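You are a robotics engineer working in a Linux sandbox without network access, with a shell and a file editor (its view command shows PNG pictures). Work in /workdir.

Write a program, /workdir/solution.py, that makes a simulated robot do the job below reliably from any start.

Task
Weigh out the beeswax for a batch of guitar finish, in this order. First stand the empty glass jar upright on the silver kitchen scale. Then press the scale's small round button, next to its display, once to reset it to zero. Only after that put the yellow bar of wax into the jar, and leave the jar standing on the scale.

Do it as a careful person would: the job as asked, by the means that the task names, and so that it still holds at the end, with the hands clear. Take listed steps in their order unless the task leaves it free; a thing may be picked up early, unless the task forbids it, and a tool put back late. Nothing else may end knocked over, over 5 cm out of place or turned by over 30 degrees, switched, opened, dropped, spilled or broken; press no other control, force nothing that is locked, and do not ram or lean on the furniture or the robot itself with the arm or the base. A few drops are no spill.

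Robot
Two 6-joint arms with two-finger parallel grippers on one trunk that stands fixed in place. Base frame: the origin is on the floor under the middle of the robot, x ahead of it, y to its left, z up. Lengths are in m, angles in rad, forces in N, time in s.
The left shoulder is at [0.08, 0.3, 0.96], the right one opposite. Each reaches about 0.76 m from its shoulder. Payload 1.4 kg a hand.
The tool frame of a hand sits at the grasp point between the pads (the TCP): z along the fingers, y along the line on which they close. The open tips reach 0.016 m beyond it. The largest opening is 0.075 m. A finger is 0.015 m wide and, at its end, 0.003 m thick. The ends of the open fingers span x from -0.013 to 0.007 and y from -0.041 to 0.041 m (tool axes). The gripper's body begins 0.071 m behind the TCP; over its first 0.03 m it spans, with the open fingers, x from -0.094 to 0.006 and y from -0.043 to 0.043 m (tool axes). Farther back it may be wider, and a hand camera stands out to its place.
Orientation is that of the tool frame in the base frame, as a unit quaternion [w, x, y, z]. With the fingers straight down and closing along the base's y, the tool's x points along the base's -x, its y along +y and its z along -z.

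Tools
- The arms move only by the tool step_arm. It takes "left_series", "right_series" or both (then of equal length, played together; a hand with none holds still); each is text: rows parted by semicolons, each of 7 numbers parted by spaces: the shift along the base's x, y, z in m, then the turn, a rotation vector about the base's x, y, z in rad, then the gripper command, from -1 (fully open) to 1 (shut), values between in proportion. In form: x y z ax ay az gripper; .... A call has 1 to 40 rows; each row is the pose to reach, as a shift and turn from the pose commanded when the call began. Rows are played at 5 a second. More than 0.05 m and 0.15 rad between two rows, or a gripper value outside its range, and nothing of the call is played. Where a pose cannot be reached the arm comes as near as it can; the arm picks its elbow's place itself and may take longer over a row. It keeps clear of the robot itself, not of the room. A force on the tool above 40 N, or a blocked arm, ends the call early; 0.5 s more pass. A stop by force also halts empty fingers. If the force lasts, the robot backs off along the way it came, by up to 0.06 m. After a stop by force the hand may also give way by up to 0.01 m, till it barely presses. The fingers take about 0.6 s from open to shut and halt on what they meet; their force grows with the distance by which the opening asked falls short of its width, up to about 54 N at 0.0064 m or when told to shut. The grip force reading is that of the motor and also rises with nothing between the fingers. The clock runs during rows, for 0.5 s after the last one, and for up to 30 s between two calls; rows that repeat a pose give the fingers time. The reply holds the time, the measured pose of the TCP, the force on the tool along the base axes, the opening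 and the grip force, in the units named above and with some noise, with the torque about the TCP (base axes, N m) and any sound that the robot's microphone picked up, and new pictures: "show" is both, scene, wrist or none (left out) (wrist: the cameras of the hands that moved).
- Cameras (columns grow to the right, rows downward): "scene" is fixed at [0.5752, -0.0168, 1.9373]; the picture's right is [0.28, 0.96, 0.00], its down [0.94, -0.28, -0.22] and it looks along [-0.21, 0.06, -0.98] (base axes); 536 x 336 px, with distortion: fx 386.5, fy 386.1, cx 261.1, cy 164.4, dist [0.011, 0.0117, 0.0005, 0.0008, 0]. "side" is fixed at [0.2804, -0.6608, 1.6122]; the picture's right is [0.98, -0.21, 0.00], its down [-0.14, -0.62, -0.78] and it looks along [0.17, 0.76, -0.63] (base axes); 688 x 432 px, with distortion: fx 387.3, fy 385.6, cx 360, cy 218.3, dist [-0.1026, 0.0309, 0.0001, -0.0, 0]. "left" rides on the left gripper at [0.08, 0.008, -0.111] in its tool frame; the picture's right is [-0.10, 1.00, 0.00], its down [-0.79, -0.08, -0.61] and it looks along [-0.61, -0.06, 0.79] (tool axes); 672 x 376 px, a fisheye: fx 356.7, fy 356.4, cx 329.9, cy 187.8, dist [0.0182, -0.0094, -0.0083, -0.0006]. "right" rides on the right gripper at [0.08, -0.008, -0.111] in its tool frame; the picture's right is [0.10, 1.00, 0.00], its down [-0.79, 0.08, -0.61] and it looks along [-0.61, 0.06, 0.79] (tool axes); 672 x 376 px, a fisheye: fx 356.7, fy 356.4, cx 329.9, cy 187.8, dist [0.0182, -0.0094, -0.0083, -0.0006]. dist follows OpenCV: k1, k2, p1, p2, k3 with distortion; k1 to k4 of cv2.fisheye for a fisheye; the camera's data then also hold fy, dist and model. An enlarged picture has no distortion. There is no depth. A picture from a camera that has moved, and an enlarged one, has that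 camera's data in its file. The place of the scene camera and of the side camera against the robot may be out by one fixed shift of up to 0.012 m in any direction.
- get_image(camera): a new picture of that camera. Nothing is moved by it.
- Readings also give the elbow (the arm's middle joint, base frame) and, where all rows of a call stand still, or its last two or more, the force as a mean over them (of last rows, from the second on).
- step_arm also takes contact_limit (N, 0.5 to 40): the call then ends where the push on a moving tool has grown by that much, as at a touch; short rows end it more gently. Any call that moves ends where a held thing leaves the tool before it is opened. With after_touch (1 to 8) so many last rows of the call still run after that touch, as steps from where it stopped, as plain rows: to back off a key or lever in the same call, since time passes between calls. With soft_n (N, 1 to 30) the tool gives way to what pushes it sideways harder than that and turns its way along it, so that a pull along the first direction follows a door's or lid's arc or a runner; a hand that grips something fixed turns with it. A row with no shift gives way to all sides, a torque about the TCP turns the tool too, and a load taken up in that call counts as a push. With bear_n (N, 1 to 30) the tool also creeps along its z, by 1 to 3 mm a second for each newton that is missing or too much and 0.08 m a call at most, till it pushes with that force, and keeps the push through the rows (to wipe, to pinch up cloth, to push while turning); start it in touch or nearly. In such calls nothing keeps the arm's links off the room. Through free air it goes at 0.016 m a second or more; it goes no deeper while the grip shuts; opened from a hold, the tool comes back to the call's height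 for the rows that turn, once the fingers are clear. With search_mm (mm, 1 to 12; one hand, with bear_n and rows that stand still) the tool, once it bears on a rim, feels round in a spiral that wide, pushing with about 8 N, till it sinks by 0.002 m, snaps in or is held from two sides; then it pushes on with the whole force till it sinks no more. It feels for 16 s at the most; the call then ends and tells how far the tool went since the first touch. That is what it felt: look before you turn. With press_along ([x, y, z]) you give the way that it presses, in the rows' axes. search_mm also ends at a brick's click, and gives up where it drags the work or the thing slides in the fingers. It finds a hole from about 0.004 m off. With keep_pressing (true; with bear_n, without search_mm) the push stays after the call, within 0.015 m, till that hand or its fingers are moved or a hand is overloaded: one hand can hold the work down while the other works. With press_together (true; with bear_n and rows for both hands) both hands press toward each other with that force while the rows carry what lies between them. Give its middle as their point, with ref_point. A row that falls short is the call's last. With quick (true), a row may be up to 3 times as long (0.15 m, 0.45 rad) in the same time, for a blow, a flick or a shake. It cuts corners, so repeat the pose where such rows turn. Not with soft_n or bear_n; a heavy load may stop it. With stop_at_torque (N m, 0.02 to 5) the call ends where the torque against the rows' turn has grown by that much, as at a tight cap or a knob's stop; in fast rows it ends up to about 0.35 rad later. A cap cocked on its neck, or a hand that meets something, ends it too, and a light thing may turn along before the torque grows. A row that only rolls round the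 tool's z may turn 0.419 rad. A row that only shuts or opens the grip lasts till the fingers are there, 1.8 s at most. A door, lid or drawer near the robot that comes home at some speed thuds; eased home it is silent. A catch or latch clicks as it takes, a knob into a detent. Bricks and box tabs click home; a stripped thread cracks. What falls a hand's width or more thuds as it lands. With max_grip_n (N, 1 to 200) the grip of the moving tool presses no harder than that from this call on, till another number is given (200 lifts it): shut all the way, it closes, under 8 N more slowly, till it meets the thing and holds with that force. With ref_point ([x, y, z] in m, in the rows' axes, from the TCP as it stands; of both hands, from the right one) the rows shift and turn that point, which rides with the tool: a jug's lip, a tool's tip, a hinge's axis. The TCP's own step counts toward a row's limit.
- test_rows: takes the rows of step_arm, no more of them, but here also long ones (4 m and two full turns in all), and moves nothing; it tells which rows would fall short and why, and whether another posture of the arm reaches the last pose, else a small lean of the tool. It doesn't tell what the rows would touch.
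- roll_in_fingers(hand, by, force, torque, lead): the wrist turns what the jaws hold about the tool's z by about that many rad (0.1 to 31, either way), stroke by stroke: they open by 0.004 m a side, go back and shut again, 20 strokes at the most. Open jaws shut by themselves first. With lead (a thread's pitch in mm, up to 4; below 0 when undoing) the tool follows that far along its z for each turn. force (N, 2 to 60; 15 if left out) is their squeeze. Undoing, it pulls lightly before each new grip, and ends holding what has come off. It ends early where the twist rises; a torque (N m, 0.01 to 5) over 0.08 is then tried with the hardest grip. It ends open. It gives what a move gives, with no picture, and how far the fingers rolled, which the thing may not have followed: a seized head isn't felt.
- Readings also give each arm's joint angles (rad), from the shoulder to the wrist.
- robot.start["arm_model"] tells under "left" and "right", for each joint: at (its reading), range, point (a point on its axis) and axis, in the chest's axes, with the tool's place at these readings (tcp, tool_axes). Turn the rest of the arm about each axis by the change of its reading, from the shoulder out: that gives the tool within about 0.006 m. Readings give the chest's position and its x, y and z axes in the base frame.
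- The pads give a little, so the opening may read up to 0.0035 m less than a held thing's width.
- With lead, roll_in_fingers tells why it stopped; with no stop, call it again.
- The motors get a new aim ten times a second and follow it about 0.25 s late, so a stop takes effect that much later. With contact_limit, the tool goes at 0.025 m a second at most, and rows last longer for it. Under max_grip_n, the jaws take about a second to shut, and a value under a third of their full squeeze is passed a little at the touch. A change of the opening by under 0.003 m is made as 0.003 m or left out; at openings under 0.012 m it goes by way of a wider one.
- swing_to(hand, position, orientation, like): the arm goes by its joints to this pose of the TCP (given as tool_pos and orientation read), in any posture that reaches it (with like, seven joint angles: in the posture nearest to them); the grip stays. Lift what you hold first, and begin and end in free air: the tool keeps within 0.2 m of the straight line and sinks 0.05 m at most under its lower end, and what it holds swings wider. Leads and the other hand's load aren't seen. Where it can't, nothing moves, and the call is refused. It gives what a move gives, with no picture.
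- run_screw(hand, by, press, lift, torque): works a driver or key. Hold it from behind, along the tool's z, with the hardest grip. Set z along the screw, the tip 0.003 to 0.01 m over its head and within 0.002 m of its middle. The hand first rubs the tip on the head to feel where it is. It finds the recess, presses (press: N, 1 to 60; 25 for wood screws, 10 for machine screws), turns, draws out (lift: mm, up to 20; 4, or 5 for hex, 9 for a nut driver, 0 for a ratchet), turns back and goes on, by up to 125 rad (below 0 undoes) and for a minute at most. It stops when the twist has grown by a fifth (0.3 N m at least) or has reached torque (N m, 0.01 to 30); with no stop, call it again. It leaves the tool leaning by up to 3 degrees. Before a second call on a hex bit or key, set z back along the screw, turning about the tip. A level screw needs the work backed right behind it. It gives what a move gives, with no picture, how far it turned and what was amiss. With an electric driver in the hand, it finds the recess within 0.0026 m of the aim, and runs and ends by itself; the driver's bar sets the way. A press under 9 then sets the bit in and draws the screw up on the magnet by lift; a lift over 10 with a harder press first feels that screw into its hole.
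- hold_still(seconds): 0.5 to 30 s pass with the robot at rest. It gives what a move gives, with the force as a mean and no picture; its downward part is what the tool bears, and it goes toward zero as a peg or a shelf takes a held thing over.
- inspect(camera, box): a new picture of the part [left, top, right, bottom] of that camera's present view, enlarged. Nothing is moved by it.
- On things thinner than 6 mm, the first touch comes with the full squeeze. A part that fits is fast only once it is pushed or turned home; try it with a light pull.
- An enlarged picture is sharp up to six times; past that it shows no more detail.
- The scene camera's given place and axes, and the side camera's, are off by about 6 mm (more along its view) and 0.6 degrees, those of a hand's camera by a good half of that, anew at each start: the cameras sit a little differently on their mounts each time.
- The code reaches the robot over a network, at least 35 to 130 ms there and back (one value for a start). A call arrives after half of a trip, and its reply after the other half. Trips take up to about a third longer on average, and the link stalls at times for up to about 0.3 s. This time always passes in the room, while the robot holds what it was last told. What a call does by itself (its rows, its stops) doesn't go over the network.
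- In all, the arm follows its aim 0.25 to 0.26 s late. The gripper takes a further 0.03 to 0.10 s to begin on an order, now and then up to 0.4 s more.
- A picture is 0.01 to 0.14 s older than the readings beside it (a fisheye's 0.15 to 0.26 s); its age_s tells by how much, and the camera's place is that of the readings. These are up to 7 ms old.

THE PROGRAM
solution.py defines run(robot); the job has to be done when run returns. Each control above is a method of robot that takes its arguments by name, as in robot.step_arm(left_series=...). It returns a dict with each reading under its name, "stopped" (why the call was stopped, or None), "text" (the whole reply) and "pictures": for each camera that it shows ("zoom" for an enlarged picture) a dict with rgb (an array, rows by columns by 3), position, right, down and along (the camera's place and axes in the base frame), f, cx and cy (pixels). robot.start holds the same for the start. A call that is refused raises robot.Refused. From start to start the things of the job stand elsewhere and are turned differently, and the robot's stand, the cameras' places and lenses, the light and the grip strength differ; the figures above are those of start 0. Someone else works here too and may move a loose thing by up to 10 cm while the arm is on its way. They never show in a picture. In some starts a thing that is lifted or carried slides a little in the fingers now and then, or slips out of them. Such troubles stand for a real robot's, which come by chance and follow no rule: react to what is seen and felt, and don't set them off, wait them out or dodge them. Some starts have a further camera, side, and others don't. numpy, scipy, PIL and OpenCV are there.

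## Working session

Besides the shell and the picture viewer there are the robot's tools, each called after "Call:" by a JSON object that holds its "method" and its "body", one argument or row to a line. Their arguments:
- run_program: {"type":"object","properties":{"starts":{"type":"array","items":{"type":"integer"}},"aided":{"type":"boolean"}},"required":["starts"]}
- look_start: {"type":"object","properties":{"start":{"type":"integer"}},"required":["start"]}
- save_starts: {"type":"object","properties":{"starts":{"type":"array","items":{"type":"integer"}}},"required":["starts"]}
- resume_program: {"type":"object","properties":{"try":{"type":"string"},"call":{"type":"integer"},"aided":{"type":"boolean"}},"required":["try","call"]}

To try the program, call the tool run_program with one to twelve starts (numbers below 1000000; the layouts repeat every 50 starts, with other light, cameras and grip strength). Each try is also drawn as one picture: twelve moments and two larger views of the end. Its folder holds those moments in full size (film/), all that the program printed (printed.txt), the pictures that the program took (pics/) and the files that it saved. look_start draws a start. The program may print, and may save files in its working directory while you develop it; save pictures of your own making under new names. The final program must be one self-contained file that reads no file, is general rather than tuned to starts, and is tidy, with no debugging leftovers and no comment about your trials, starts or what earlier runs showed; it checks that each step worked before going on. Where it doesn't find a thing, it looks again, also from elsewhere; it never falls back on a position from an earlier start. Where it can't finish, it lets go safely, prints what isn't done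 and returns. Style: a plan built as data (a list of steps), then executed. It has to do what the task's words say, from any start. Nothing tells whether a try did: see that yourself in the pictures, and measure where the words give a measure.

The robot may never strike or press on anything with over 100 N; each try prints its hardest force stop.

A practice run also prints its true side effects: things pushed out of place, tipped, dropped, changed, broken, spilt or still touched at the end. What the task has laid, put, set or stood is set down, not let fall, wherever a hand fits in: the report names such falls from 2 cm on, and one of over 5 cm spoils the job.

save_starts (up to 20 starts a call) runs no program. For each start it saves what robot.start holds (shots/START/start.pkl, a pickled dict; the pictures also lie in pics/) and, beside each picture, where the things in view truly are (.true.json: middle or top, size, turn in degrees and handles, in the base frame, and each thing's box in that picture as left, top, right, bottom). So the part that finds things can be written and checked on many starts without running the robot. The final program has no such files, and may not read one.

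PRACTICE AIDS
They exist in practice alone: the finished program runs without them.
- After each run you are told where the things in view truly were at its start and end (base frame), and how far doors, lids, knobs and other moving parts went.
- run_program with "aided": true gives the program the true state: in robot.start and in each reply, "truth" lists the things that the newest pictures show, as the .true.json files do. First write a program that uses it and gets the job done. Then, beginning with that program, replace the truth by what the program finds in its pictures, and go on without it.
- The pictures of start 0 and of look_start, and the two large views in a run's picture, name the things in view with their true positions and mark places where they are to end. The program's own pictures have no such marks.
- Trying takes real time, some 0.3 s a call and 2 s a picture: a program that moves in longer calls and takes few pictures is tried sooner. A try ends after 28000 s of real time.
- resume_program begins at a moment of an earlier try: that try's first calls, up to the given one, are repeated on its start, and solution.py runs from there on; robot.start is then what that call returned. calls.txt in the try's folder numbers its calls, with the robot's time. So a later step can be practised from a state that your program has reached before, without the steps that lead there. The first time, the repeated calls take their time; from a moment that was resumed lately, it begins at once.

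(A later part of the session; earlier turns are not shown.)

```bash
cd /workdir/dev/parts; cat 50_rig.py 60_plan.py
```

```text
# ------------------------------------------------------------------------------ the robot

BRISK, CALM, GENTLE = (0.035, 0.1), (0.02, 0.07), (0.006, 0.04)  # shift and turn per row
LEAD_LOW, LEAD_HIGH = np.array([-0.012] * 3 + [-0.07] * 3), np.array([0.012, 0.012, 0.04] + [0.07] * 3)
GRIP_FORCE = 35


def paced(hand, joints, pace):
    """Rows of joint angles along a path, as far apart as the pace allows."""
    def spread(path, marks, count):
        return np.column_stack([np.interp(np.linspace(0, marks[-1], count), marks, q) for q in path.T])

    dense = spread(joints, np.arange(len(joints)), 200)
    tools = frames(hand, dense)[-1]
    rows = np.append(0, np.cumsum((sizes(difference(tools[:-1], tools[1:])) / pace).max(1) + 1e-6))
    return spread(dense, rows, int(rows[-1]) + 2)[1:]


def aim_after(reply, hand, rows):
    """The joint angles that an arm aims at after a call.

    A stop leaves it aiming at where it is. A row that falls short ends the call, less what it lacks.
    """
    read = read_pose(reply, hand)
    short = re.search(r"row (\d+):.*short by (\S+) m and (\S+) rad", reply["text"])
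    if reply["stopped"]:
        return solve(hand, read)[0]
    if not short:
        return rows[-1]
    row = frames(hand, rows[int(short[1]) - 1])[-1]
    lack = unit(difference(row, read).reshape(2, 3)) * [[float(short[2])], [float(short[3])]]
    return solve(hand, nudged(row, lack.ravel()))[0]


class Rig:
    """The arms and cameras, addressed by their true poses."""

    def __init__(self, robot):
        self.robot, self.reply, self.cameras = robot, robot.start, robot.start["pictures"]
        self.ordered = {hand: solve(hand, read_pose(self.reply, hand))[0] for hand in SIDE}
        self.driven = dict(self.ordered)  # the joint angles behind the gears' backlash
        self.lead = {hand: np.zeros(6) for hand in SIDE}  # how far orders must go beyond the aim
        self.jaws = {hand: self.opening(hand) for hand in SIDE}
        self.sounds = ""
        self.model = Calibration({hand: inv(read_pose(self.reply, hand)) @ given_pose(self.cameras[hand])
                                  for hand in SIDE})

    def at(self, hand):
        return self.model.true_pose(hand, self.driven[hand])

    def opening(self, hand):
        return self.reply[f"{hand}_grip_width"]

    def _series(self, hand, joints):
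        tools = frames(hand, joints)[-1]
        rows = difference(frames(hand, self.ordered[hand])[-1], tools)
        grip = np.clip(1 - 2 * self.jaws[hand] / OPEN, -1, 1)
        return ";".join(" ".join(f"{v:.5f}" for v in [*row, grip]) for row in rows)

    def _take_in(self, reply):
        self.reply, self.sounds = reply, self.sounds + reply.get("heard", "")
        for hand in SIDE:
            read = solve(hand, read_pose(reply, hand))[0]
            self.driven[hand] = np.clip(self.driven[hand], read - BACKLASH, read + BACKLASH)

    def play(self, orders, **options):
        """Play rows of joint angles, for one hand or both."""
        length = max(map(len, orders.values()))
        for numbers in np.array_split(np.arange(length), (length + 39) // 40):
            parts = {hand: np.take(rows, numbers, 0, mode="clip") for hand, rows in orders.items()}
            series = {f"{hand}_series": self._series(hand, rows) for hand, rows in parts.items()}
            self._take_in(self.robot.step_arm(**series, **options))
            note("call", self.reply, orders, options)
            self.ordered.update({hand: aim_after(self.reply, hand, rows) for hand, rows in parts.items()})
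            if self.reply["stopped"]:
                raise Setback(self.reply["stopped"])
            for hand, rows in parts.items():
                if not alike(*frames(hand, [self.ordered[hand], rows[-1]])[-1], 0.01, 0.15):
                    raise Setback(f"the {hand} hand fell short")

    def anchor(self, hand):
        """Rows only count from the last aim; this orders that aim outright, so that no offset stays."""
        T = frames(hand, self.ordered[hand])[-1]
        quaternion = np.roll(Rotation.from_matrix(axes_of(T)).as_quat(), 1)
        self._take_in(self.robot.swing_to(hand=hand, position=place_of(T).tolist(), orientation=quaternion.tolist(),
                                          like=np.insert(self.ordered[hand], 2, 0).tolist()))
        note("call", self.reply, {hand: [self.ordered[hand]]}, "swing")

    def follow(self, paths, pace):
        """Move one hand or both through true poses."""
        orders = {}
        for hand, path in paths.items():
            joints = np.clip(self.model.joints(hand, nudged(path, self.lead[hand]))[0], JOINT_LOW, JOINT_HIGH)
            orders[hand] = paced(hand, np.vstack([self.ordered[hand], joints]), pace)
        self.play(orders)

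    def settle(self, hand, goal, within):
        """Order more and more until the soft joints have got there; the height may be off by twice as much."""
        before = self.lead[hand]
        for _ in range(6):
            left = difference(self.at(hand), goal)
            note("settle", left * ([1000] * 3 + [57.3] * 3))
            if (sizes(left / [1, 1, 2, 15, 15, 15]) < within).all():
                break
            self.lead[hand] = np.clip(self.lead[hand] + 0.6 * left, before + LEAD_LOW, before + LEAD_HIGH)
            self.follow({hand: goal[None]}, GENTLE)

    def pause(self, *hands, rows=2, **options):
        self.play({hand: [self.ordered[hand]] * rows for hand in hands}, **options)

    def set_jaws(self, hand, opening):
        self.jaws[hand] = opening
        self.pause(hand, rows=4, max_grip_n=GRIP_FORCE)

    def enlarge(self, camera, box):
        picture = self.robot.inspect(camera=camera, box=[int(v) for v in box])["pictures"]["zoom"]
        return Shot(camera, picture, self.driven.get(camera))

    def close_ups(self, point, radius, cameras):
        """Enlarged shots of what lies around a point, from those cameras that face it."""
        shots = []
        for camera in cameras:
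            lens = self.cameras[camera]
            seen = apply(inv(self.model.camera_pose(camera, lens, self.driven.get(camera))), point)
            angle = np.arctan2(norm(seen[:2]), seen[2])
            out = angle if lens.get("model") == "fisheye" else np.tan(angle)
            out *= 1 + lens.get("dist", [0])[0] * out ** 2
            middle = lens["f"] * out * unit(seen[:2]) + [lens["cx"], lens["cy"]]
            half = lens["f"] * np.arctan2(radius, norm(seen) if camera in SIDE else seen[2])
            low, high = np.maximum(middle - half, 0), np.minimum(middle + half, np.shape(lens["rgb"])[1::-1])
            if angle < 1.1 and (high - low > 0.7 * half).all():
                shots.append(self.enlarge(camera, [*low, *high]))
        note("shots", shots) if len(cameras) > 1 else None
        return shots

    def views(self, point, radius):
        return [self.model.view(shot) for shot in self.close_ups(point, radius, self.cameras)]


# ------------------------------------------------------------------------------ planning

LEAST_ROOM, LEAST_GAP, TRAVEL_GAP = 0.05, 0.0025, 0.014
FILL_REACH = 0.67  # how far from its shoulder a hand can still lower the bar into the jar

# Ways to take a thing, as tool poses in its frame: where to close, and how it then sits in the jaws.
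Grasps = namedtuple("Grasps", "takes holds costs width opening")
# Poses to put a thing in, the height at which it is brought there, and how much the jaws then open.
Goals = namedtuple("Goals", "poses costs hover release")
Carry = namedtuple("Carry", "cost hand take hold width opening")


def hand_shape(opening):
    """Balls (middles in the tool frame, radii) that cover the fingers, the gripper and its camera."""
    parts = [(finger_corners(side, opening, np.linspace(0, 0.068, 14)), 0.0) for side in (-1, 1)]
    parts += [(grid([-0.075, -0.045, -0.012], [-0.03, 0.03], [-0.078]), 0.028),
              (grid([-0.044], [0], [-0.12, -0.17]), 0.045), (grid([0.01, 0.05, 0.089], [0], [-0.122]), 0.022)]
    return np.vstack([p for p, _ in parts]), np.concatenate([np.full(len(p), r) for p, r in parts])


def scale_distance(points):
    return box_distance(points + 0.02 * UP, np.append(SCALE_HALF, 0.02))


def jar_distance(points):
    section = np.stack([norm(points[..., :2], axis=-1) - JAR_BORE, points[..., 2]], -1)
    half = np.array([JAR_RADIUS - JAR_BORE, JAR_HEIGHT]) / 2
    return box_distance(section - half, half)


def wax_distance(points):
    return box_distance(points, WAX_HALF - 0.0005)


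Thing = namedtuple("Thing", "find follow haunts middle radius distance surface")
THINGS = {
    "scale": Thing(find_scale, None, (0, -0.25, 0.25), np.zeros(3), 0.14, scale_distance, None),
    "jar": Thing(find_jar, follow_jar, (0.25, 0, -0.25), JAR_HEIGHT / 2 * UP, 0.07, jar_distance,
                 np.vstack([ring(JAR_RADIUS, 12)[0] + z * UP for z in (0, JAR_HEIGHT)])),
    "wax": Thing(find_wax, follow_wax, (-0.25, 0, 0.25), np.zeros(3), 0.05, wax_distance,
                 grid(span(1, 0.125), [-1, 0, 1], [-1, 1]) * (WAX_HALF - 0.001)),
}


class Scene:
    """Where the things were last seen, and what the arms can do among them."""

    def __init__(self, model, bench_spots):
        self.model, self.poses = model, {}
        outline = cv2.convexHull(np.float32(bench_spots))
        spots = grid(np.arange(0.3, 0.62, 0.025), span(0.45, 0.025))
        inside = np.array([cv2.pointPolygonTest(outline, tuple(spot), True) for spot in spots])
        safe = (inside > 0.02) & (norm(spots[:, None] - bench_spots, axis=2).min(1) < 0.05)
        self.spots, self.spot_room = spots[safe], inside[safe]

    def floor(self, xy):
        """The height of what a thing would stand on."""
        points = np.column_stack([xy, np.full(len(xy), BENCH)])
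        on_scale = "scale" in self.poses and scale_distance(apply(inv(self.poses["scale"]), points)) < 0
        return np.where(on_scale, PLATE, points[:, 2])

    def jar_on_scale(self, within=SCALE_HALF - JAR_RADIUS):
        offset = apply(inv(self.poses["scale"]), place_of(self.poses["jar"]))
        return (np.abs(offset[:2]) < within).all()

    def stretch(self, hand, name):
        return norm(place_of(self.poses[name]) - shoulder(hand))

    def nearest_hand(self, name):
        return min(SIDE, key=lambda hand: self.stretch(hand, name))

    def filler(self):
        """The hand that is to put the wax into the jar."""
        hand = self.nearest_hand("wax")
        return hand if self.stretch(hand, "scale") < FILL_REACH + 0.01 else self.nearest_hand("scale")

    def wax_on_end(self):
        return abs(self.poses["wax"][2, 0]) > 0.9

    def distance(self, points, without):
        """From points to the nearest thing, leaving one out."""
        return np.min([THINGS[name].distance(apply(inv(T), points))
                       for name, T in self.poses.items() if name != without], 0, initial=1)

    def gap(self, tools, shape, without=None):
        points = apply(tools, shape[0])
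        return (np.minimum(self.distance(points, without), points[..., 2] - BENCH) - shape[1]).min(-1)

    def strain(self, hand, tools, opening, without=None):
        """How awkward tool poses are: infinite where they're out of reach or would touch something."""
        room, cost = self.model.joints(hand, tools)[1], np.full(len(tools), np.inf)
        fits = room > LEAST_ROOM
        gap = np.maximum(self.gap(tools[fits], hand_shape(opening), without), 1e-6)
        cost[fits] = np.where(gap > LEAST_GAP, 0.04 / room[fits] + 0.002 / gap, np.inf)
        return cost

    def free_spots(self, name):
        """Places on the bench to put a thing for a while, with a cost for being cramped."""
        apart = self.distance(np.column_stack([self.spots, np.full(len(self.spots), PLATE)]), name)
        free = apart > 0.055
        return self.spots[free], 0.04 / self.spot_room[free] + 0.04 / apart[free]

    def best_pair(self, hand, name, holds, costs, width, goals):
        """The cheapest (cost, hold's number, goal's number) for putting a thing down."""
        totals, best = np.add.outer(costs, goals.costs, dtype=np.float32), (np.inf, 0, 0)
        order, opening = np.flatnonzero(np.isfinite(totals)), min(width + goals.release, OPEN)
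        order = order[totals.flat[order].argsort()]
        for first in range(0, len(order), 3000):
            i, j = np.unravel_index(order[first:first + 3000], totals.shape)
            if totals[i[0], j[0]] >= best[0] - 0.3:
                break
            cost = totals[i, j] + self.strain(hand, goals.poses[j] @ holds[i], opening, name)
            best = min(best, (cost.min(), i[cost.argmin()], j[cost.argmin()]))
        return best

    def graspable(self, name):
        T = self.poses[name]
        return any(np.isfinite(self.strain(hand, T @ grasps.takes.reshape(-1, 4, 4), grasps.opening)).any()
                   for hand, grasps in itertools.product(SIDE, MOVES[name].grasps(T)))

    def best_carry(self, name):
        """The best way to take a thing so that it can go to the first possible choice of goals."""
        families = MOVES[name].grasps(self.poses[name])
        for goals in MOVES[name].goals(self):
            carries = []
            for hand, grasps in itertools.product(SIDE, families):
                tools = self.poses[name] @ grasps.takes.reshape(-1, 4, 4)
                costs = grasps.costs + self.strain(hand, tools, grasps.opening).reshape(grasps.costs.shape)
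                cost, i, _ = self.best_pair(hand, name, grasps.holds, costs.min(1), grasps.width, goals)
                carries.append(Carry(cost, hand, grasps.takes[i, costs[i].argmin()], grasps.holds[i], *grasps[3:]))
            carry = min(carries, key=lambda c: c.cost)
            if np.isfinite(carry.cost):
                return carry
        raise Setback(f"no hand can reach the {name} where it is")

    def rise(self, hand, T, height):
        """A path straight up from a pose. Where reach runs out, it bends toward the shoulder."""
        pivot, share = place_of(T), np.linspace(0, 1, 13)
        axis = unit(np.cross(place_of(T) - shoulder(hand), UP))
        paths = [turn(axis, lean * share, pivot) @ shift(np.outer(share, height * UP) - pivot) @ T
                 for lean in np.arange(0, 0.7, 0.03)]
        return max(paths, key=lambda path: min(self.model.joints(hand, path[3:])[1].min(), 0.8 * LEAST_ROOM))

    def route(self, hand, start, goal, shape, without):
        """A clear path between two poses: straight if possible, else in an arch."""
        (a, b), room = self.model.joints(hand, np.array([start, goal]))
        share = np.linspace(0, 1, 41)[:, None]
        across, arch = a + (b - a) * (1 - np.cos(np.pi * share)) / 2, np.sin(np.pi * share) * np.eye(6)[1]
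        paths = [straight(start, goal, 41)]
        paths += [self.model.true_pose(hand, across - lift * arch) for lift in (0, 0.05, 0.1, 0.2, 0.3, 0.45, 0.6)]
        gaps = [min(self.gap(path[2:-2], shape, without).min(), TRAVEL_GAP)
                if self.model.joints(hand, path)[1].min() > min(0.02, *room - 0.01) else -1 for path in paths]
        note("route", 1000 * np.array(gaps))
        if max(gaps) < LEAST_GAP:
            raise Setback("the way is blocked")
        return paths[np.argmax(gaps)][1:]


def jar_grasps(jar):
    """Pinches of the wall, with the part of the fingers that crosses the rim centred on the jar."""
    heading, side, lean = grid(np.arange(0, 2 * np.pi, 0.35), [-1, 1], np.arange(0.3, 1.26, 0.05)).T
    back, front = np.tan(lean), np.tan(0.73 - lean)
    tip = 0.011 * (np.cos(lean) - np.sin(lean) * front)
    depth = np.maximum((0.028 - tip) / (back + front), 0.013)
    corner = np.column_stack([(depth * (back - front) - tip) / 2, side * JAR_BORE, JAR_HEIGHT - depth])
    holds = turn(UP, heading) @ aim(corner, 0, lean) @ shift(-TIP)
    return [Grasps(holds[:, None], holds, (lean ** 4)[:, None], 0.006, 0.03)]


def jar_goals(scene):
    """Near the middle of the plate; failing that, on the bench where the other hand can take over."""
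    def standing(places, costs):
        number, heading = grid(np.arange(len(places)), np.arange(24)).T
        return Goals(turn(UP, heading * np.pi / 12, places[number]), costs[number], PLATE + 0.018, 0.02)

    offsets = grid(span(0.028, 0.007), span(0.028, 0.007), [0])
    offsets = offsets[norm(offsets, axis=1) < 0.031]
    plate, taker = apply(scene.poses["scale"], offsets), shoulder(scene.nearest_hand("scale"))
    spare = FILL_REACH - norm(plate - shoulder(scene.filler()), axis=1)
    unhandy = (np.maximum(0.14 - spare, 0) / 0.04) ** 2 + 10 * (spare < 0.01)
    spots, cramped = scene.free_spots("jar")
    spots = np.column_stack([spots, scene.floor(spots)])
    return [standing(plate, (norm(offsets, axis=1) / 0.02) ** 2 + unhandy),
            standing(spots, cramped + 30 * np.maximum(norm(spots - taker, axis=1), 0.5))]


def wax_grasps(wax):
    """Pinches of the bar from above, across either level axis; the jaws may close a little askew."""
    upright = np.abs(wax[2, :3]).argmax()
    up, families = np.eye(3)[upright] * np.sign(wax[2, upright]), []
    for axis in sorted({0, 1, 2} - {upright}):
        axes = np.column_stack([np.cross(np.eye(3)[axis], up), np.eye(3)[axis], up])
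        half = WAX_HALF @ np.abs(axes)
        depths = [0.012, 0.016] if upright == 0 else [0.016, 0.021]
        heading, lean, along, depth = grid([0, np.pi], span(1.12, 0.08), span(1, 0.5) * (half[0] - 0.01), depths).T
        tip = np.column_stack([along, 0 * along, half[2] - depth + 0.0055 * np.abs(np.sin(lean))])
        opening = min(2 * half[1] + 0.028, OPEN)
        skews = span(0.42, 0.14) if axis > 0 else np.zeros(1)
        takes = np.stack([pose(axes, (0, 0, 0)) @ turn(UP, heading) @ aim(tip, skew, lean) @ shift(-TIP * UP)
                          for skew in skews], 1)
        costs = (along / 0.02) ** 2 + 0.02 / depth + [4, 0.5, 0][axis]
        families.append(Grasps(takes, takes[:, len(skews) // 2], np.add.outer(costs, (skews / 0.16) ** 2),
                               2 * half[1], opening))
    return families


def wax_goals(scene):
    """On end in the jar; failing that, on end on the bench; failing that, flat within easy reach."""
    def either_way_up(poses, costs, *rest):
        return Goals(np.vstack([poses, poses @ turn(Y, np.pi)]), np.tile(costs, 2), *rest)

    spots, cramped = scene.free_spots("wax")
    number, step = grid(np.arange(len(spots)), np.arange(36)).T
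    xy, heading = spots[number], step * np.pi / 18
    hand = scene.filler()
    out = xy - shoulder(hand)[:2]
    facing = heading + np.pi * (np.cos(heading - heading_of(out)) < 0)

    on_end = lying(0, heading, xy, scene.floor)
    retake = scene.strain(hand, aim(place_of(on_end) + 0.035 * UP, facing, 0.95), 0.05, "wax")
    flat = lying(2, heading, xy, scene.floor)
    unhandy = 10 * np.abs(norm(out, axis=1) - 0.42) + 8 * np.sin(heading - heading_of(out)) ** 2
    choices = [either_way_up(on_end, cramped[number] + retake, BENCH + WAX_HALF[0] + 0.025, 0.024),
               either_way_up(flat, cramped[number] + unhandy, BENCH + WAX_HALF[2] + 0.035, 0.024)]

    if scene.wax_on_end() and scene.jar_on_scale():
        heading, aside, fall = grid(span(np.pi, np.pi / 18), span(0.006, 0.003), np.arange(0.001, 0.04, 0.003)).T
        inside = lying(0, heading, scene.poses["jar"][:2, 3] + aside[:, None] * level(heading)[:, :2],
                       lambda _: PLATE + JAR_FLOOR + fall)
        choices.insert(0, either_way_up(inside, (aside / 0.008) ** 2 + 150 * fall + 2 * (fall > 0.017),
                                        PLATE + JAR_HEIGHT + WAX_HALF[0] + 0.02, 0.007))
    return choices


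Move = namedtuple("Move", "grasps goals target")
MOVES = {"jar": Move(jar_grasps, jar_goals, "scale"), "wax": Move(wax_grasps, wax_goals, "jar")}


def button_press(scene):
    """The hand that gets at the button best, and its pose in the scale's frame as it touches."""
    heading, lean = grid(span(np.pi, 0.2), np.arange(0.3, 1.0, 0.05)).T
    presses = aim(BUTTON_AT - 0.002 * level(heading), heading, lean) @ shift(-TIP)
    costs = {hand: scene.strain(hand, shift(0.02 * UP) @ scene.poses["scale"] @ presses, 0) + lean / 2
             + scene.strain(hand, shift(0.002 * UP) @ scene.poses["scale"] @ presses, 0) for hand in SIDE}
    hand = min(SIDE, key=lambda h: costs[h].min())
    if np.isinf(costs[hand].min()):
        raise Setback("no hand can reach the button")
    return hand, presses[costs[hand].argmin()]


def wax_pull(scene):
    """The hand that can draw the bar nearer with its shut fingers, and its path.

    It starts behind the bar, or as far on it as it gets. It lies on its side, to keep its camera off the bench.
    """
    hand, wax = scene.nearest_hand("wax"), place_of(scene.poses["wax"])
    heading, lean, roll, beyond = grid(heading_of(wax - shoulder(hand)) + span(0.3, 0.1), np.arange(0.8, 1.4, 0.03),
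                                       [-np.pi / 2, np.pi / 2], np.arange(-0.01, 0.051, 0.005)).T
    starts = aim(wax + beyond[:, None] * level(heading), heading, lean, roll) @ shift(-TIP * UP)
    paths = np.array([shift(-way * level(heading)) @ starts for way in np.linspace(0, 0.1, 5)])
    costs = np.max([scene.strain(hand, tools, 0, "wax") for tools in paths], 0) + lean - 40 * beyond
    if np.isinf(costs.min()):
        raise Setback("no hand can reach the wax where it is")
    return hand, paths[:, costs.argmin()]
```

```bash
cd /workdir/dev/parts; cat 40_find.py
```

```text
# ------------------------------------------------------------------------------ finding things
#
# Each finder takes views, a guessed pose and how far from it to search. It returns the pose that
# fits best, and whether the views clearly show the thing there.

NEAR, AROUND, WIDE = 0.015, 0.12, 0.22  # how far from a guess a look reaches
WAX_IN_JAR = turn(Y, np.pi / 2, (JAR_FLOOR + WAX_HALF[0]) * UP)


def ring(radius, count):
    """Points and tangents of a level circle."""
    out = level(np.arange(count) * 2 * np.pi / count)
    return radius * out, np.cross(UP, out)


def rectangle(half, corner, count):
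    """Points and tangents of a level rectangle's sides, without its corners."""
    out, along = (np.repeat(v, count, 0) for v in ring(1, 4))
    half = np.append(half, 0)
    return out * half + along * (half - corner) * np.tile(np.linspace(-1, 1, count), 4)[:, None], along


def scale_edges(view, candidates, blur, count):
    """How clearly the plate, the display and the button show, for each (x, y, heading)."""
    parts = [rectangle(SCALE_HALF, SCALE_CORNER, 2 * count), rectangle(DISPLAY_HALF, 0.003, count),
             ring(BUTTON_RADIUS, 2 * count)]
    places = [-0.001 * UP, DISPLAY_AT, BUTTON_AT - 0.0015 * UP]
    T = turn(UP, candidates[:, 2], candidates * (X + Y) + PLATE * UP)
    points = apply(T, np.vstack([part[0] + place for part, place in zip(parts, places)]))
    tangents = np.vstack([part[1] for part in parts]) @ axes_of(T).swapaxes(1, 2)
    facing = np.sum(np.cross(tangents, UP) * (view.eye - points), -1) > 0
    points[:, :8 * count, 2] -= PLATE_THICKNESS * facing[:, :8 * count]
    return view.edge_strength(points, tangents, blur, 0.05).mean(1)


def jar_edges(view, T, blur, count):
    """How clearly the rim, the foot and the sides of the jar show, for each pose."""
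    out, along = ring(1, 4 * count)
    circles = [JAR_RADIUS * out + JAR_HEIGHT * UP, JAR_BORE * out + JAR_HEIGHT * UP,
               (JAR_RADIUS - 0.001) * out, (JAR_BORE - 0.0005) * out + JAR_FLOOR * UP]
    eye = apply(inv(T), view.eye)
    spread = np.arccos(JAR_RADIUS / np.maximum(norm(eye[:, :2], axis=1), JAR_RADIUS))
    rungs = np.outer(np.linspace(0.1, 0.9, 2 * count), JAR_HEIGHT * UP)
    sides = [JAR_RADIUS * level(heading_of(eye) + s * spread)[:, None] + rungs for s in (-1, 1)]
    points = np.concatenate([apply(T, part) for part in circles + sides], 1)
    tangents = np.vstack([along] * 4 + [UP] * 4 * count) @ axes_of(T).swapaxes(1, 2)
    return view.edge_strength(points, tangents, blur, 0.015).mean(1)


def fit_edges(views, edges, candidates, steps, near, coarse):
    """Refine the best few candidates from a coarse blur (in m) to a fine one.

    Also gives how clearly the best one shows in its two best views.
    """
    def by_view(c, blur, count):
        return [edges(view, c, blur * view.density(near), count) for view in views]

    def score(blur, count):
        return lambda c: np.mean(by_view(c, blur, count), 0)

    starts = peaks(score(coarse, 3), candidates, 8, 4 * coarse)
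    best = max((climb(score(0.0015, 6), start, steps, 2) for start in starts), key=lambda fit: fit[1])[0]
    best = climb(score(0.0005, 12), best, np.divide(steps, 3), 3)[0]
    note("edges", best, [round(float(v[0]), 2) for v in by_view(best[None], 0.0005, 12)])
    return best, np.sort(by_view(best[None], 0.0005, 12), axis=0)[-2:].mean()


def unmoved(xy, guess):
    """A fit right where the thing was expected needs less proof, as a hand may hide much of it."""
    return norm(xy - guess[:2, 3]) < 0.007


def find_scale(views, guess, reach, floor):
    def fit(candidates):
        return fit_edges(views, scale_edges, candidates, [0.003, 0.003, 0.03], place_of(guess), 0.005)

    changes = grid(span(reach, 0.012), span(reach, 0.012), span(np.pi if reach > NEAR else 0.3, 0.15))
    fits = [fit([*guess[:2, 3], heading_of(guess[:, 0])] + changes)]
    if reach > NEAR:
        fits.append(fit(fits[0][0] + [np.pi * UP]))  # the plate's outline is the same back to front
    (x, y, heading), clarity = max(fits, key=lambda result: result[1])
    return turn(UP, heading, (x, y, PLATE)), clarity > (0.25 if unmoved([x, y], guess) else 0.38)


def find_jar(views, guess, reach, floor):
    def standing(xy):
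        return shift(np.column_stack([xy, floor(xy)]))

    candidates = guess[:2, 3] + grid(span(reach, 0.004), span(reach, 0.004))
    best, clarity = fit_edges(views, lambda view, xy, *detail: jar_edges(view, standing(xy), *detail),
                              candidates, [0.002, 0.002], place_of(guess), 0.002)
    return standing(best[None])[0], clarity > (0.16 if unmoved(best, guess) else 0.3)


def yellow(view):
    red, green, blue = np.moveaxis(blurred(view.rgb, 1), 2, 0) + 8
    return (green ** 2 > 1.2 * red * blue) & (green > 1.4 * blue) & (red > 0.9 * green) & (red > 40)


def wax_outlines(views, near, reach):
    """For each view that shows a yellow patch near a point: the rays along the patch's outline."""
    outlines = []
    for view in views:
        patches = cv2.findContours(np.uint8(yellow(view)), cv2.RETR_EXTERNAL, cv2.CHAIN_APPROX_NONE)[0]
        density = view.density(near)
        patches = [p for p in patches if cv2.contourArea(p) > (0.015 * density) ** 2
                   and norm(p[:, 0] - view.project(near), axis=1).min() < (1.5 * reach + 0.03) * density]
        if patches:
            outline = max(patches, key=cv2.contourArea)
            outlines.append((view.eye, view.rays(outline[np.linspace(0, len(outline) - 1, 80).astype(int)])))
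    return outlines


def fit_wax(outlines, guess, play, axes=np.eye(3)):
    """The bar's pose whose sides the outline rays graze; rays that hit it may be a finger's outline.

    `play` tells how freely it may shift along and turn about the axes. Also gives the misfit, and
    the share of grazing rays in the best view.
    """
    def moved(x):
        return nudged(guess, np.append(axes @ x[:3], axes @ x[3:]))

    def gaps(x):
        T = moved(x)
        points = [eye + rays[:, None] * (rays @ (place_of(T) - eye) + span(0.044, 0.002)[:, None]).T[..., None]
                  for eye, rays in outlines]
        return box_distance(apply(inv(T), np.array(points)), WAX_HALF, WAX_ROUNDING).min(-1)

    def residuals(x, tolerance):
        gap = gaps(x).reshape(-1, 1)
        return np.concatenate([soften(gap, tolerance), 3 * soften(np.maximum(gap, 0), 0.006), x / play])

    x, scales = np.zeros(6), [0.003] * 3 + [0.1] * 3
    for tolerance in (0.004, 0.0008):
        fit = least_squares(residuals, x, args=(tolerance,), x_scale=scales, ftol=1e-3, max_nfev=20)
        x = fit.x
    grazing = np.abs(gaps(x)) < [[0.001 + 0.0015 * norm(eye - place_of(guess))] for eye, _ in outlines]
    return moved(x), fit.cost, grazing.mean(1).max()


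def lying(axis, heading, xy, floor):
    """Poses of the bar at rest with one of its axes upright."""
    axes = np.roll(np.eye(3), axis + 1, 1)
    return turn(UP, heading, np.column_stack([xy, floor(xy) + WAX_HALF[axis]])) @ pose(axes, (0, 0, 0))


def find_wax(views, guess, reach, floor):
    outlines = wax_outlines(views, place_of(guess), reach)
    if not outlines:
        return guess, False
    eye, rays = max(outlines, key=lambda o: norm(o[1].std(0)) * norm(o[0] - place_of(guess)))
    xy = land(eye, rays.mean(0)[None], BENCH + 0.02)[:, :2]
    starts = np.vstack([lying(axis, np.arange(3) * np.pi / 3, xy, floor) for axis in range(3)])
    for play, needed in (([1, 1, 1e-5, 1e-4, 1e-4, 9], 0.7), ([1, 1, 0.005, 0.3, 0.3, 9], 0.85)):
        T, _, share = min((fit_wax(outlines, start, play) for start in starts), key=lambda fit: fit[1])
        note("wax", place_of(T), _, share, len(outlines))
        if share > needed:
            twins = [T] + [T @ turn(axis, np.pi) for axis in np.eye(3)]
            return max(twins, key=lambda T: np.sum(axes_of(T) * axes_of(guess))), True
    return T, False


def follow_jar(views, guess, tool):
    """The pose of the jar in a hand, where it may have slid down or swung about the pinch."""
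    def score(blur, count):
        def rate(moves):
            T = nudged(guess, np.pad(moves, ((0, 0), (0, 1))))
            return np.mean([jar_edges(view, T, blur * view.density(place_of(tool)), count) for view in views], 0)
        return rate

    slide, swing = grid(span(0.016, 0.002), span(0.6, 0.04)).T
    moves = difference(guess, tool @ turn(Y, swing) @ inv(tool) @ guess @ shift(np.outer(slide, UP)))[:, :5]
    fits = []
    for best in (np.zeros(5), moves[score(0.0015, 6)(moves).argmax()]):
        for blur, steps in ((0.0015, [0.002] * 3 + [0.02] * 2), (0.0005, [0.001] * 3 + [0.01] * 2)):
            best, clarity = climb(score(blur, 12), best, steps, 2)
        fits.append((best, clarity - 2 * norm(best[:3])))
    best, clarity = max(fits, key=lambda fit: fit[1])
    note("follow jar", best, clarity)
    return nudged(guess, np.append(best, 0)), clarity > 0.15


def follow_wax(views, guess, tool):
    """The pose of the bar in a hand, where it can only slide and swing between the jaws."""
    outlines = wax_outlines(views, place_of(guess), 0)
    if not outlines:
        return guess, False
    T, _, share = fit_wax(outlines, guess, [0.001, 0.0005, 0.001, 0.004, 0.025, 0.004], axes_of(tool))
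    note("follow wax", difference(guess, T), 0, share, len(outlines))
    return T, share > 0.4


def wax_shows_in(views, jar):
    """Whether a yellow patch lies in the lower part of the jar as seen from two sides."""
    inside = place_of(jar @ WAX_IN_JAR)
    misses = [norm(np.cross(inside - eye, unit(rays.mean(0)))) for eye, rays in wax_outlines(views, inside, 0)]
    note("inside", np.array(misses))
    return np.sum(np.less(misses, 0.018)) >= 2


def read_display(view, scale):
    """The number on the display with "#" for each sign that isn't a zero, or None if it's illegible."""
    step = 0.0004
    grey = view.unfold(view.rgb.mean(2), apply(scale, DISPLAY_AT + [0.018, 0.036, 0]),
                       -step * scale[:3, 1], -step * scale[:3, 0], (180, 90))
    grey = blurred(grey, 0.7)
    ink, paper = np.percentile(grey[25:65, 40:140], [4, 70])
    dark = np.uint8(grey < (ink + paper) / 2)
    contours, nesting = cv2.findContours(dark, cv2.RETR_CCOMP, cv2.CHAIN_APPROX_SIMPLE)
    if paper - ink < 25 or not contours:
        return None
    left, _, width, height = np.transpose([cv2.boundingRect(contour) for contour in contours]) * step
    around = nesting[0, :, 3]
    signs = np.flatnonzero((around < 0) & (np.abs(width - 0.01) < 0.003) & (np.abs(height - 0.015) < 0.003))
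    signs = signs[left[signs].argsort()]
    if len(signs) < 2 or abs(left[signs[0]] + (left + width)[signs[-1]] - 180 * step) > 0.007:
        return None
    return "".join("0" if (height[around == k] > 0.009).any() else "#" for k in signs[:-1])
```

```bash
cd /workdir/dev/parts; cat 70_job.py; cat ../devlog.py ../ed.py; cat ../q5.py
```

```text
# ------------------------------------------------------------------------------ the job

# Tool poses of the left hand as (x, y, z, heading, lean, roll); the right hand mirrors them.
ASIDE = (0.20, 0.42, 1.08, 0.7, 0.35, 0.0)
WATCHING = (0.26, 0.28, 1.17, -0.35, 0.8, 0.0)
SURVEY = [(0.36, 0.21, 1.11, -1.2, 0.8, -1.5), (0.49, 0.32, 1.10, -0.8, 1.0, -1.4),
          (0.52, 0.23, 1.10, -0.5, 0.9, -1.4), (0.45, 0.18, 1.08, -0.4, 0.45, 0.0),
          (0.40, 0.20, 1.09, 0.8, 0.9, 0.6), (0.50, 0.20, 1.09, 0.6, 0.9, 0.7),
          (0.33, 0.26, 1.13, 0.2, 0.8, 1.5), (0.52, 0.34, 1.11, -0.5, 0.7, 1.4),
          (0.50, 0.31, 1.13, -0.7, 0.9, 1.2), (0.36, 0.28, 1.08, -0.3, 0.55, 0.0), WATCHING]
ABOVE_ALL = 1.08

Load = namedtuple("Load", "hand name hold width")
# Where the load is to go, the hand's path up from there, and how wide the jaws then open.
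WayDown = namedtuple("WayDown", "goal path opening")


def stance(hand, x, y, z, heading, lean, roll):
    return aim((x, SIDE[hand] * y, z), SIDE[hand] * heading, lean, SIDE[hand] * roll)


class Job:
    """What the robot knows about the job, and the actions that the plan is made of."""

    def __init__(self, robot):
        self.rig, self.scene, self.load = Rig(robot), None, None
        self.pressed = self.tared = self.filled = False

    # -- looking

    def spot(self, name, guess, reach):
        """Look for a thing within reach of a guess, and note its pose if it clearly shows."""
        thing = THINGS[name]
        views = self.rig.views(apply(guess, thing.middle), thing.radius + reach)
        T, clear = thing.find(views, guess, reach, self.scene.floor) if views else (guess, False)
        note("spot", name, guess, reach, T, clear)
        if clear and reach > NEAR:
            return self.spot(name, T, NEAR)
        if clear:
            self.scene.poses[name] = T
        return clear

    def glance(self, name):
        """Look for a thing where it was last seen, and around there."""
        return any(self.spot(name, self.scene.poses[name], reach) for reach in (NEAR, AROUND))

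    def in_place(self, name):
        """Whether a thing is still where it was seen. If it doesn't show, the hands get out of the way."""
        before = self.scene.poses[name]
        if not self.glance(name):
            self.withdraw()
            raise Setback(f"the {name} doesn't show")
        return alike(before, self.scene.poses[name], 0.008, 0.15)

    def confirm(self, name):
        if not self.in_place(name):
            raise Setback(f"the {name} has been moved")

    def display(self):
        """What most cameras read on the display; empty if none can."""
        scale = self.scene.poses["scale"]
        views = self.rig.views(apply(scale, DISPLAY_AT), 0.05)
        readings = Counter(filter(None, (read_display(view, scale) for view in views)))
        note("display", scale, readings)
        return max(readings, key=readings.get, default="")

    def take_stock(self):
        """Look at all things again and read the display. What doesn't show is forgotten."""
        poses = self.scene.poses
        for name in THINGS:
            if name in poses and not self.glance(name):
                del poses[name]
        jar = poses.get("jar")
        self.filled = jar is not None and wax_shows_in(self.rig.views(place_of(jar @ WAX_IN_JAR), 0.06), jar)
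        if self.filled:
            poses["wax"] = jar @ WAX_IN_JAR
        elif self.pressed and "scale" in poses:
            reading = self.display()
            self.tared = len(reading) < 3 and (self.tared or reading == "0" or "click" in self.rig.sounds)

    def holding(self):
        return self.load is not None and abs(self.rig.opening(self.load.hand) - self.load.width) < 0.004

    def check_load(self):
        """Make sure that the load is still held, and measure how it sits. Returns its pose."""
        hand, name, hold, _ = self.load
        if not self.holding():
            raise Setback(f"the {name} isn't between the fingers")
        thing, tool = THINGS[name], self.rig.at(hand)
        expected = tool @ inv(hold)
        T, clear = thing.follow(self.rig.views(apply(expected, thing.middle), thing.radius + 0.01), expected, tool)
        note("held", name, expected, tool, T, clear)
        if clear:
            self.load = self.load._replace(hold=inv(T) @ tool)
        return T if clear else expected

    # -- moving

    def take_stance(self, numbers):
        self.rig.follow({hand: stance(hand, *numbers)[None] for hand in SIDE}, BRISK)
        self.rig.pause(*SIDE)

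    def travel(self, hand, goal, within=0.003):
        points, radii = hand_shape(self.load.width if self.load else self.rig.jaws[hand])
        if self.load:
            points = np.vstack([points, apply(inv(self.load.hold), THINGS[self.load.name].surface)])
            radii = np.pad(radii, (0, len(points) - len(radii)))
        path = self.scene.route(hand, self.rig.at(hand), goal, (points, radii), self.load and self.load.name)
        self.rig.follow({hand: path}, CALM if self.load else BRISK)
        self.rig.settle(hand, goal, within)
        if not alike(self.rig.at(hand), goal, 0.03, 0.3):
            raise Setback(f"the {hand} hand didn't arrive")

    def descend(self, hand, path):
        """Go down a path that `Scene.rise` gave, in stages. Tells whether the hand got to its foot."""
        parts = np.array_split(path[-2::-1], min(int(np.ptp(path[:, 2, 3]) / 0.021) + 1, 4))
        for part in parts:
            self.rig.follow({hand: part}, GENTLE)
            self.rig.settle(hand, part[-1], 0.0013 if part is parts[-1] else 0.002)
            off = place_of(self.rig.at(hand)) - place_of(part[-1])
            if norm(off[:2]) > 0.005 or off[2] > 0.008:
                return False
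        return True

    def pick(self, name):
        rig, scene = self.rig, self.scene
        _, hand, take, hold, width, opening = scene.best_carry(name)
        note("carry", Carry(_, hand, take, hold, width, opening))
        rig.jaws[hand] = opening
        for height in (0.09, 0.04):
            self.travel(hand, scene.rise(hand, scene.poses[name] @ take, height)[-1])
            self.confirm(name)
        if not self.descend(hand, scene.rise(hand, scene.poses[name] @ take, 0.04)):
            raise Setback("something is in the fingers' way")
        self.load = Load(hand, name, hold, width)
        rig.set_jaws(hand, 0)
        if not self.holding():
            self.release(max(rig.opening(hand), width) + 0.02)
            raise Setback(f"the fingers missed the {name}")
        path = scene.rise(hand, rig.at(hand), 0.036)
        rig.follow({hand: path}, GENTLE)
        rig.settle(hand, path[-1], 0.003)

    def way_back(self):
        """The way down to where the load was taken from."""
        hand, name, hold, width = self.load
        goal = self.scene.poses[name]
        return WayDown(goal, self.scene.rise(hand, goal @ hold, 0.03), width + 0.02)

    def way_down(self):
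        """The best way down for the load as it now sits. It may be let go a little tilted or a little high."""
        hand, name, hold, width = self.load
        tilts = span(0.1, 0.05)
        holds = turn(hold[:3, 1], tilts) @ hold
        for goals, above in itertools.product(MOVES[name].goals(self.scene), (0, 0.004)):
            detour = np.sqrt(sizes(difference(self.rig.at(hand) @ inv(hold), goals.poses))) @ (2.5, 0.5)
            goals = goals._replace(poses=shift(above * UP) @ goals.poses, costs=goals.costs + detour)
            cost, i, j = self.scene.best_pair(hand, name, holds, (tilts / 0.03) ** 2, width, goals)
            if np.isfinite(cost):
                goal = goals.poses[j]
                note("goal", goal, round(float(cost), 1), float(tilts[i]))
                path = self.scene.rise(hand, goal @ holds[i], goals.hover - goal[2, 3])
                return WayDown(goal, path, width + goals.release)
        return self.way_back()

    def put(self):
        rig, (hand, name, *_) = self.rig, self.load
        for round_ in range(5):
            self.check_load()
            goal, path, opening = self.way_down()
            arrived = round_ and alike(rig.at(hand), path[-1], 0.012, 0.2)
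            self.travel(hand, path[-1])
            if self.in_place(MOVES[name].target) and arrived:
                break
        try:
            self.descend(hand, path)
            if self.check_load()[2, 3] > goal[2, 3] + 0.007:
                raise Setback(f"the {name} won't go all the way down")
        except Setback:
            rig.follow({hand: path[path[:, 2, 3] >= min(rig.at(hand)[2, 3], path[-1, 2, 3])]}, GENTLE)
            raise
        self.release(opening)

    def release(self, opening):
        hand, name, hold, _ = self.load
        self.scene.poses[name], self.load = self.rig.at(hand) @ inv(hold), None
        self.rig.set_jaws(hand, opening)
        self.rig.lead[hand] = np.zeros(6)

    def withdraw(self):
        """Put whatever is still held back where it was taken from, and draw the hands back."""
        rig, poses = self.rig, self.scene.poses
        if self.load:
            (hand, name, *_), back = self.load, self.way_back()
            if rig.opening(hand) > 0.001:
                self.travel(hand, back.path[-1])
                self.descend(hand, back.path)
            self.release(back.opening)
            poses[name] = pose(axes_of(back.goal), [*poses[name][:2, 3], back.goal[2, 3]])
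        for hand in SIDE:
            here, home = rig.at(hand), stance(hand, *WATCHING)
            if not alike(here, home, 0.03, 0.3):
                rig.lead[hand] = np.zeros(6)
                rig.follow({hand: self.scene.rise(hand, here, max(ABOVE_ALL - here[2, 3], 0))}, GENTLE)
                self.travel(hand, home, 0.02)
                rig.anchor(hand)

    def recover(self):
        """After an attempt: unless a load is still held, get the hands clear and see how things stand."""
        if self.load:
            self.rig.set_jaws(self.load.hand, 0)
        if self.scene and not self.holding():
            self.withdraw()
            self.take_stock()

    # -- the plan's actions

    def survey(self):
        rig, shots = self.rig, []
        rig.follow({hand: shift([max(1.03 - rig.at(hand)[2, 3], 0) * UP]) @ rig.at(hand) for hand in SIDE}, BRISK)
        self.take_stance(ASIDE)
        for camera in sorted(set(rig.cameras) - set(SIDE)):
            for point in grid([0.48, 0.78], [-0.25, 0.05, 0.35], [BENCH]):
                shots += rig.close_ups(point, 0.17, [camera])
        for numbers in SURVEY:
            self.take_stance(numbers)
            shots += [rig.enlarge(hand, [115, 0, 555, 300]) for hand in SIDE]
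        note("shots", shots)
        rig.model, bench_spots = calibrate(shots, rig.model.mounts)
        note("model", dict(rig.model.errors), rig.model.mounts, bench_spots)
        self.scene = Scene(rig.model, bench_spots)

    def search(self):
        """Look all over the bench for the things that are missing, if need be from several viewpoints."""
        for numbers in (WATCHING, SURVEY[-2], SURVEY[4], ASIDE):
            self.take_stance(numbers)
            if all(any(self.spot(name, shift((0.55, y, BENCH)), WIDE) for y in THINGS[name].haunts)
                   for name in self.missing()):
                return
        raise Setback(f"the {self.missing()[0]} is nowhere to be seen")

    def move(self, name):
        """Take a thing one stage nearer to its place. A load that is still held goes first."""
        if not self.load:
            self.pick(name)
        self.put()

    def press_button(self):
        """One stroke with the shut fingertips, ordered deeper and deeper until the click.

        The stroke slants back under the hand, or the soft wrist would let the tips skid off the button.
        """
        rig, scene = self.rig, self.scene
        hand, press = button_press(scene)
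        rig.jaws[hand] = 0
        self.travel(hand, scene.rise(hand, scene.poses["scale"] @ press, 0.035)[-1])
        self.confirm("jar")
        self.confirm("scale")
        touch = scene.poses["scale"] @ press
        if not self.descend(hand, scene.rise(hand, shift(0.011 * UP) @ touch, 0.024)):
            raise Setback("something is in the fingers' way")
        way = np.append(-1.1 * touch[:2, 2], -1)
        self.pressed, rig.sounds = True, ""
        for depths in ([0, 0.024], [0.036], [0.048]):
            rig.follow({hand: shift(np.outer(depths, way)) @ touch}, GENTLE)
            note("press", depths[-1], difference(touch, rig.at(hand)))
            if "click" in rig.sounds:
                break
        rig.follow({hand: shift([0.015 * UP]) @ touch}, CALM)

    def draw_wax_near(self):
        hand, pull = wax_pull(self.scene)
        self.rig.jaws[hand] = 0
        self.travel(hand, self.scene.rise(hand, pull[0], 0.06)[-1])
        self.confirm("wax")
        self.rig.follow({hand: shift(-0.012 * UP) @ pull}, GENTLE)

    # -- the plan's checks

    def calibrated(self):
        return self.scene is not None

    def missing(self):
        return [name for name in THINGS if name not in self.scene.poses]

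    def all_found(self):
        return not self.missing()

    def jar_placed(self):
        """Within reach for filling, and near the middle of the plate or, once that is zeroed, anywhere on it."""
        scene = self.scene
        handy = self.filled or scene.stretch(scene.filler(), "jar") < FILL_REACH
        return handy and (scene.jar_on_scale() if self.tared else scene.jar_on_scale(within=0.036))

    def zeroed(self):
        return self.tared

    def wax_in_reach(self):
        return self.filled or self.holding() or self.scene.graspable("wax")

    def wax_on_end(self):
        return self.scene.wax_on_end()

    def wax_in_jar(self):
        return self.filled


Step = namedtuple("Step", "name act done attempts")
PLAN = [
    Step("calibrate the arms and cameras", Job.survey, Job.calibrated, 2),
    Step("find the scale, the jar and the wax", Job.search, Job.all_found, 4),
    Step("stand the jar on the scale", lambda job: job.move("jar"), Job.jar_placed, 7),
    Step("zero the scale", Job.press_button, Job.zeroed, 3),
    Step("get the wax within reach", Job.draw_wax_near, Job.wax_in_reach, 5),
    Step("stand the wax on end", lambda job: job.move("wax"), Job.wax_on_end, 9),
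    Step("lower the wax into the jar", lambda job: job.move("wax"), Job.wax_in_jar, 7),
]


def run(robot):
    """Keep working on the first step of the plan whose result doesn't show."""
    def attempt(name, action):
        try:
            action(job)
        except (Setback, robot.Refused) as why:
            print(f"Setback ({name}): {why}")
            note("setback", str(why))
            return False
        return True

    job, tries, able = Job(robot), Counter(), True
    while left := list(itertools.dropwhile(lambda step: step.done(job), PLAN)):
        step = left[0]
        if tries[step] == step.attempts or not able:
            if job.calibrated():
                attempt("let go", Job.withdraw)
            print("Not done:", "; ".join(step.name for step in left))
            return
        tries[step] += 1
        note("step", step.name)
        attempt(step.name, step.act)
        able = any(attempt("draw back", Job.recover) for _ in range(4))
    print("Done: the jar stands on the zeroed scale, with the wax in it.")
"""Development harness: logs the program's notes and the truth to files."""
import pickle,numpy as np,time,traceback
import sol
np.set_printoptions(precision=1,suppress=True,linewidth=220)
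NAMES=dict(scale='kitchen scale',jar='brush jar',wax='beeswax bar')
class Spy:
    def __init__(s,robot): s.r=robot; s.start=robot.start; s.Refused=robot.Refused; s.truth={}; s.n=0
    def __getattr__(s,k):
        def f(**kw):
            s.n+=1; r=getattr(s.r,k)(**kw)
            for t in r.get('truth',None) or []: s.truth[t['name']]=t
            return r
        return f
def short(T): return f"{sol.place_of(T)*1000}"
def run(robot,main=None):
    spy=Spy(robot); f=open('log.txt','w'); pk=open('log.pkl','wb')
    def note(kind,*a):
        if kind=='call':
            r,orders,opt=a; s=f"t={r['clock']}"
            for h in orders:
                T=sol.read_pose(r,h); e=(sol.solve(h,T)[0]-orders[h][-1])*1000
                s+=f" {h[0]} n{len(orders[h])} {short(T)} dq{e} F{np.array(r.get(h+'_mean force',r[h+'_wrist_force']))} w{r[h+'_grip_width']*1000:.1f} g{r[h+'_finger_force']}"
            extra={k:v for k,v in r.items() if not k.startswith(('left','right','chest')) and k not in('clock','text','pictures','truth','stopped')}
            s+=f" {opt or ''} {r['stopped'] or ''} {extra or ''}"
            a=({k:v for k,v in r.items() if k!='pictures'},orders,opt)
        elif kind=='shots': s=' '.join(x.camera for x in a[0]); a=([tuple(x) for x in a[0]],)
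        elif kind in('spot','held'):
            t=spy.truth.get(NAMES[a[0]]); T=a[3]; mid=sol.apply(T,sol.THINGS[a[0]].middle)
            s=f"{a[0]} {a[2] if kind=='spot' else ''} {'ok' if a[4] else 'NO'} at {mid*1000} moved {sol.difference(a[1],T)*([1000]*3+[57.3]*3)} up {np.degrees(np.arccos(np.abs(T[2,:3]).max().clip(0,1))):.1f}"
            if t: s+=f" | err {(mid-t['centre'])*1000} tilt {t.get('tilt')} foot {t.get('foot_top_z')}"
        elif kind=='carry': s=f"{a[0].hand} cost {a[0].cost:.1f} w {a[0].width}"; a=(tuple(a[0]),)
        elif kind=='goal': s=f"{short(a[0])} {a[1:]}"
        elif kind=='press': s=f"{a[0]*1000:.1f} {a[1]*1000} {spy.truth.get('kitchen scale tare button',{}).get('now')}"
        elif kind in('model',): s=''
        elif kind=='display': s=str(a[1:])
        elif kind=='calibration': s=f"{a[0]} {a[1]:.2f}"
        else:
            with np.printoptions(precision=3): s=' '.join(str(np.round(x,3) if isinstance(x,float) else x) for x in a)
            if kind=='settle': s=str(a[0])
        print(f"[{spy.n}] {kind} {s}",file=f,flush=True); pickle.dump((kind,spy.n,a,dict(spy.truth)),pk); pk.flush()
    sol.note=note
    pickle.dump(('start',0,(robot.start,),{}),pk)
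    try: (main or sol.run)(spy)
    except Exception: traceback.print_exc(file=f); f.flush(); raise
def sub(p,a,b):
    p='/workdir/dev/parts/'+p; s=open(p).read(); assert s.count(a)==1,(p,a,s.count(a)); open(p,'w').write(s.replace(a,b))
def between(p,a,b,new):
    p='/workdir/dev/parts/'+p; s=open(p).read(); i=s.index(a); j=s.index(b,i); open(p,'w').write(s[:i]+new+s[j:])
G,V,C,F,R,P,J='10_geometry.py','20_view.py','30_calib.py','40_find.py','50_rig.py','60_plan.py','70_job.py'
from rl import *
np.set_printoptions(precision=1,suppress=True,linewidth=200)
D=[]
for run in sorted(glob.glob('/workdir/runs/028_*')):
  L,m=readlog(run); fixed=None
  for k,n,a,t in L:
    if k=='call': last=a[0]
    if k!='shots': continue
    shots=[Shot(*s) for s in a[0]]
    if fixed is None: fixed=[s for s in shots if s.camera not in SIDE]; continue
    numbers,spots=match_grain(m,fixed+shots,32); Ts=np.array([m.camera_pose(*s) for s in fixed+shots])
    for i,s in enumerate(shots):
        sel=(numbers[:,1]==len(fixed)+i)&(numbers[:,0]<len(fixed))
        if sel.sum()<6: continue
        P=np.array([apply(Ts[a],p) for a,p in zip(numbers[sel,0],spots[sel,0])]); tool=m.true_pose(s.camera,s.joints); rel=inv(tool)@Ts[len(fixed)+i]
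        def res(x,tol):
            T=nudged(tool,x)@rel
            return np.append(soften((land(place_of(T),spots[sel,1]@axes_of(T).T,BENCH)-P)[:,:2],tol),x[3:]/0.004)
        x=np.zeros(6)
        for tol in (0.01,0.003,0.0007): x=least_squares(res,x,args=(tol,),x_scale=0.003).x
        out=level(-SIDE[s.camera]*s.joints[0]); d=m.errors[s.camera][6:9]@out
        D.append((run[-2:],s.camera,d,s.joints,x@np.r_[out,0,0,0],x,sel.sum()))
pickle.dump(D,open('/tmp/farD.pkl','wb'))
for key in sorted({r[:2] for r in D}):
    R=sorted([r for r in D if r[:2]==key],key=lambda r:-r[3][2]); print(key,'shift %.1f'%(1000*np.mean([r[2] for r in R])))
    for name,f in (('bend',lambda r:np.degrees(r[3][2]-0.24)),('rad',lambda r:1000*r[4]),('z',lambda r:1000*r[5][2]),('pitch',lambda r:1000*r[5][4]),('n',lambda r:r[6])): print(f'  {name:6s}',' '.join(f"{f(r):5.1f}" for r in R))
```

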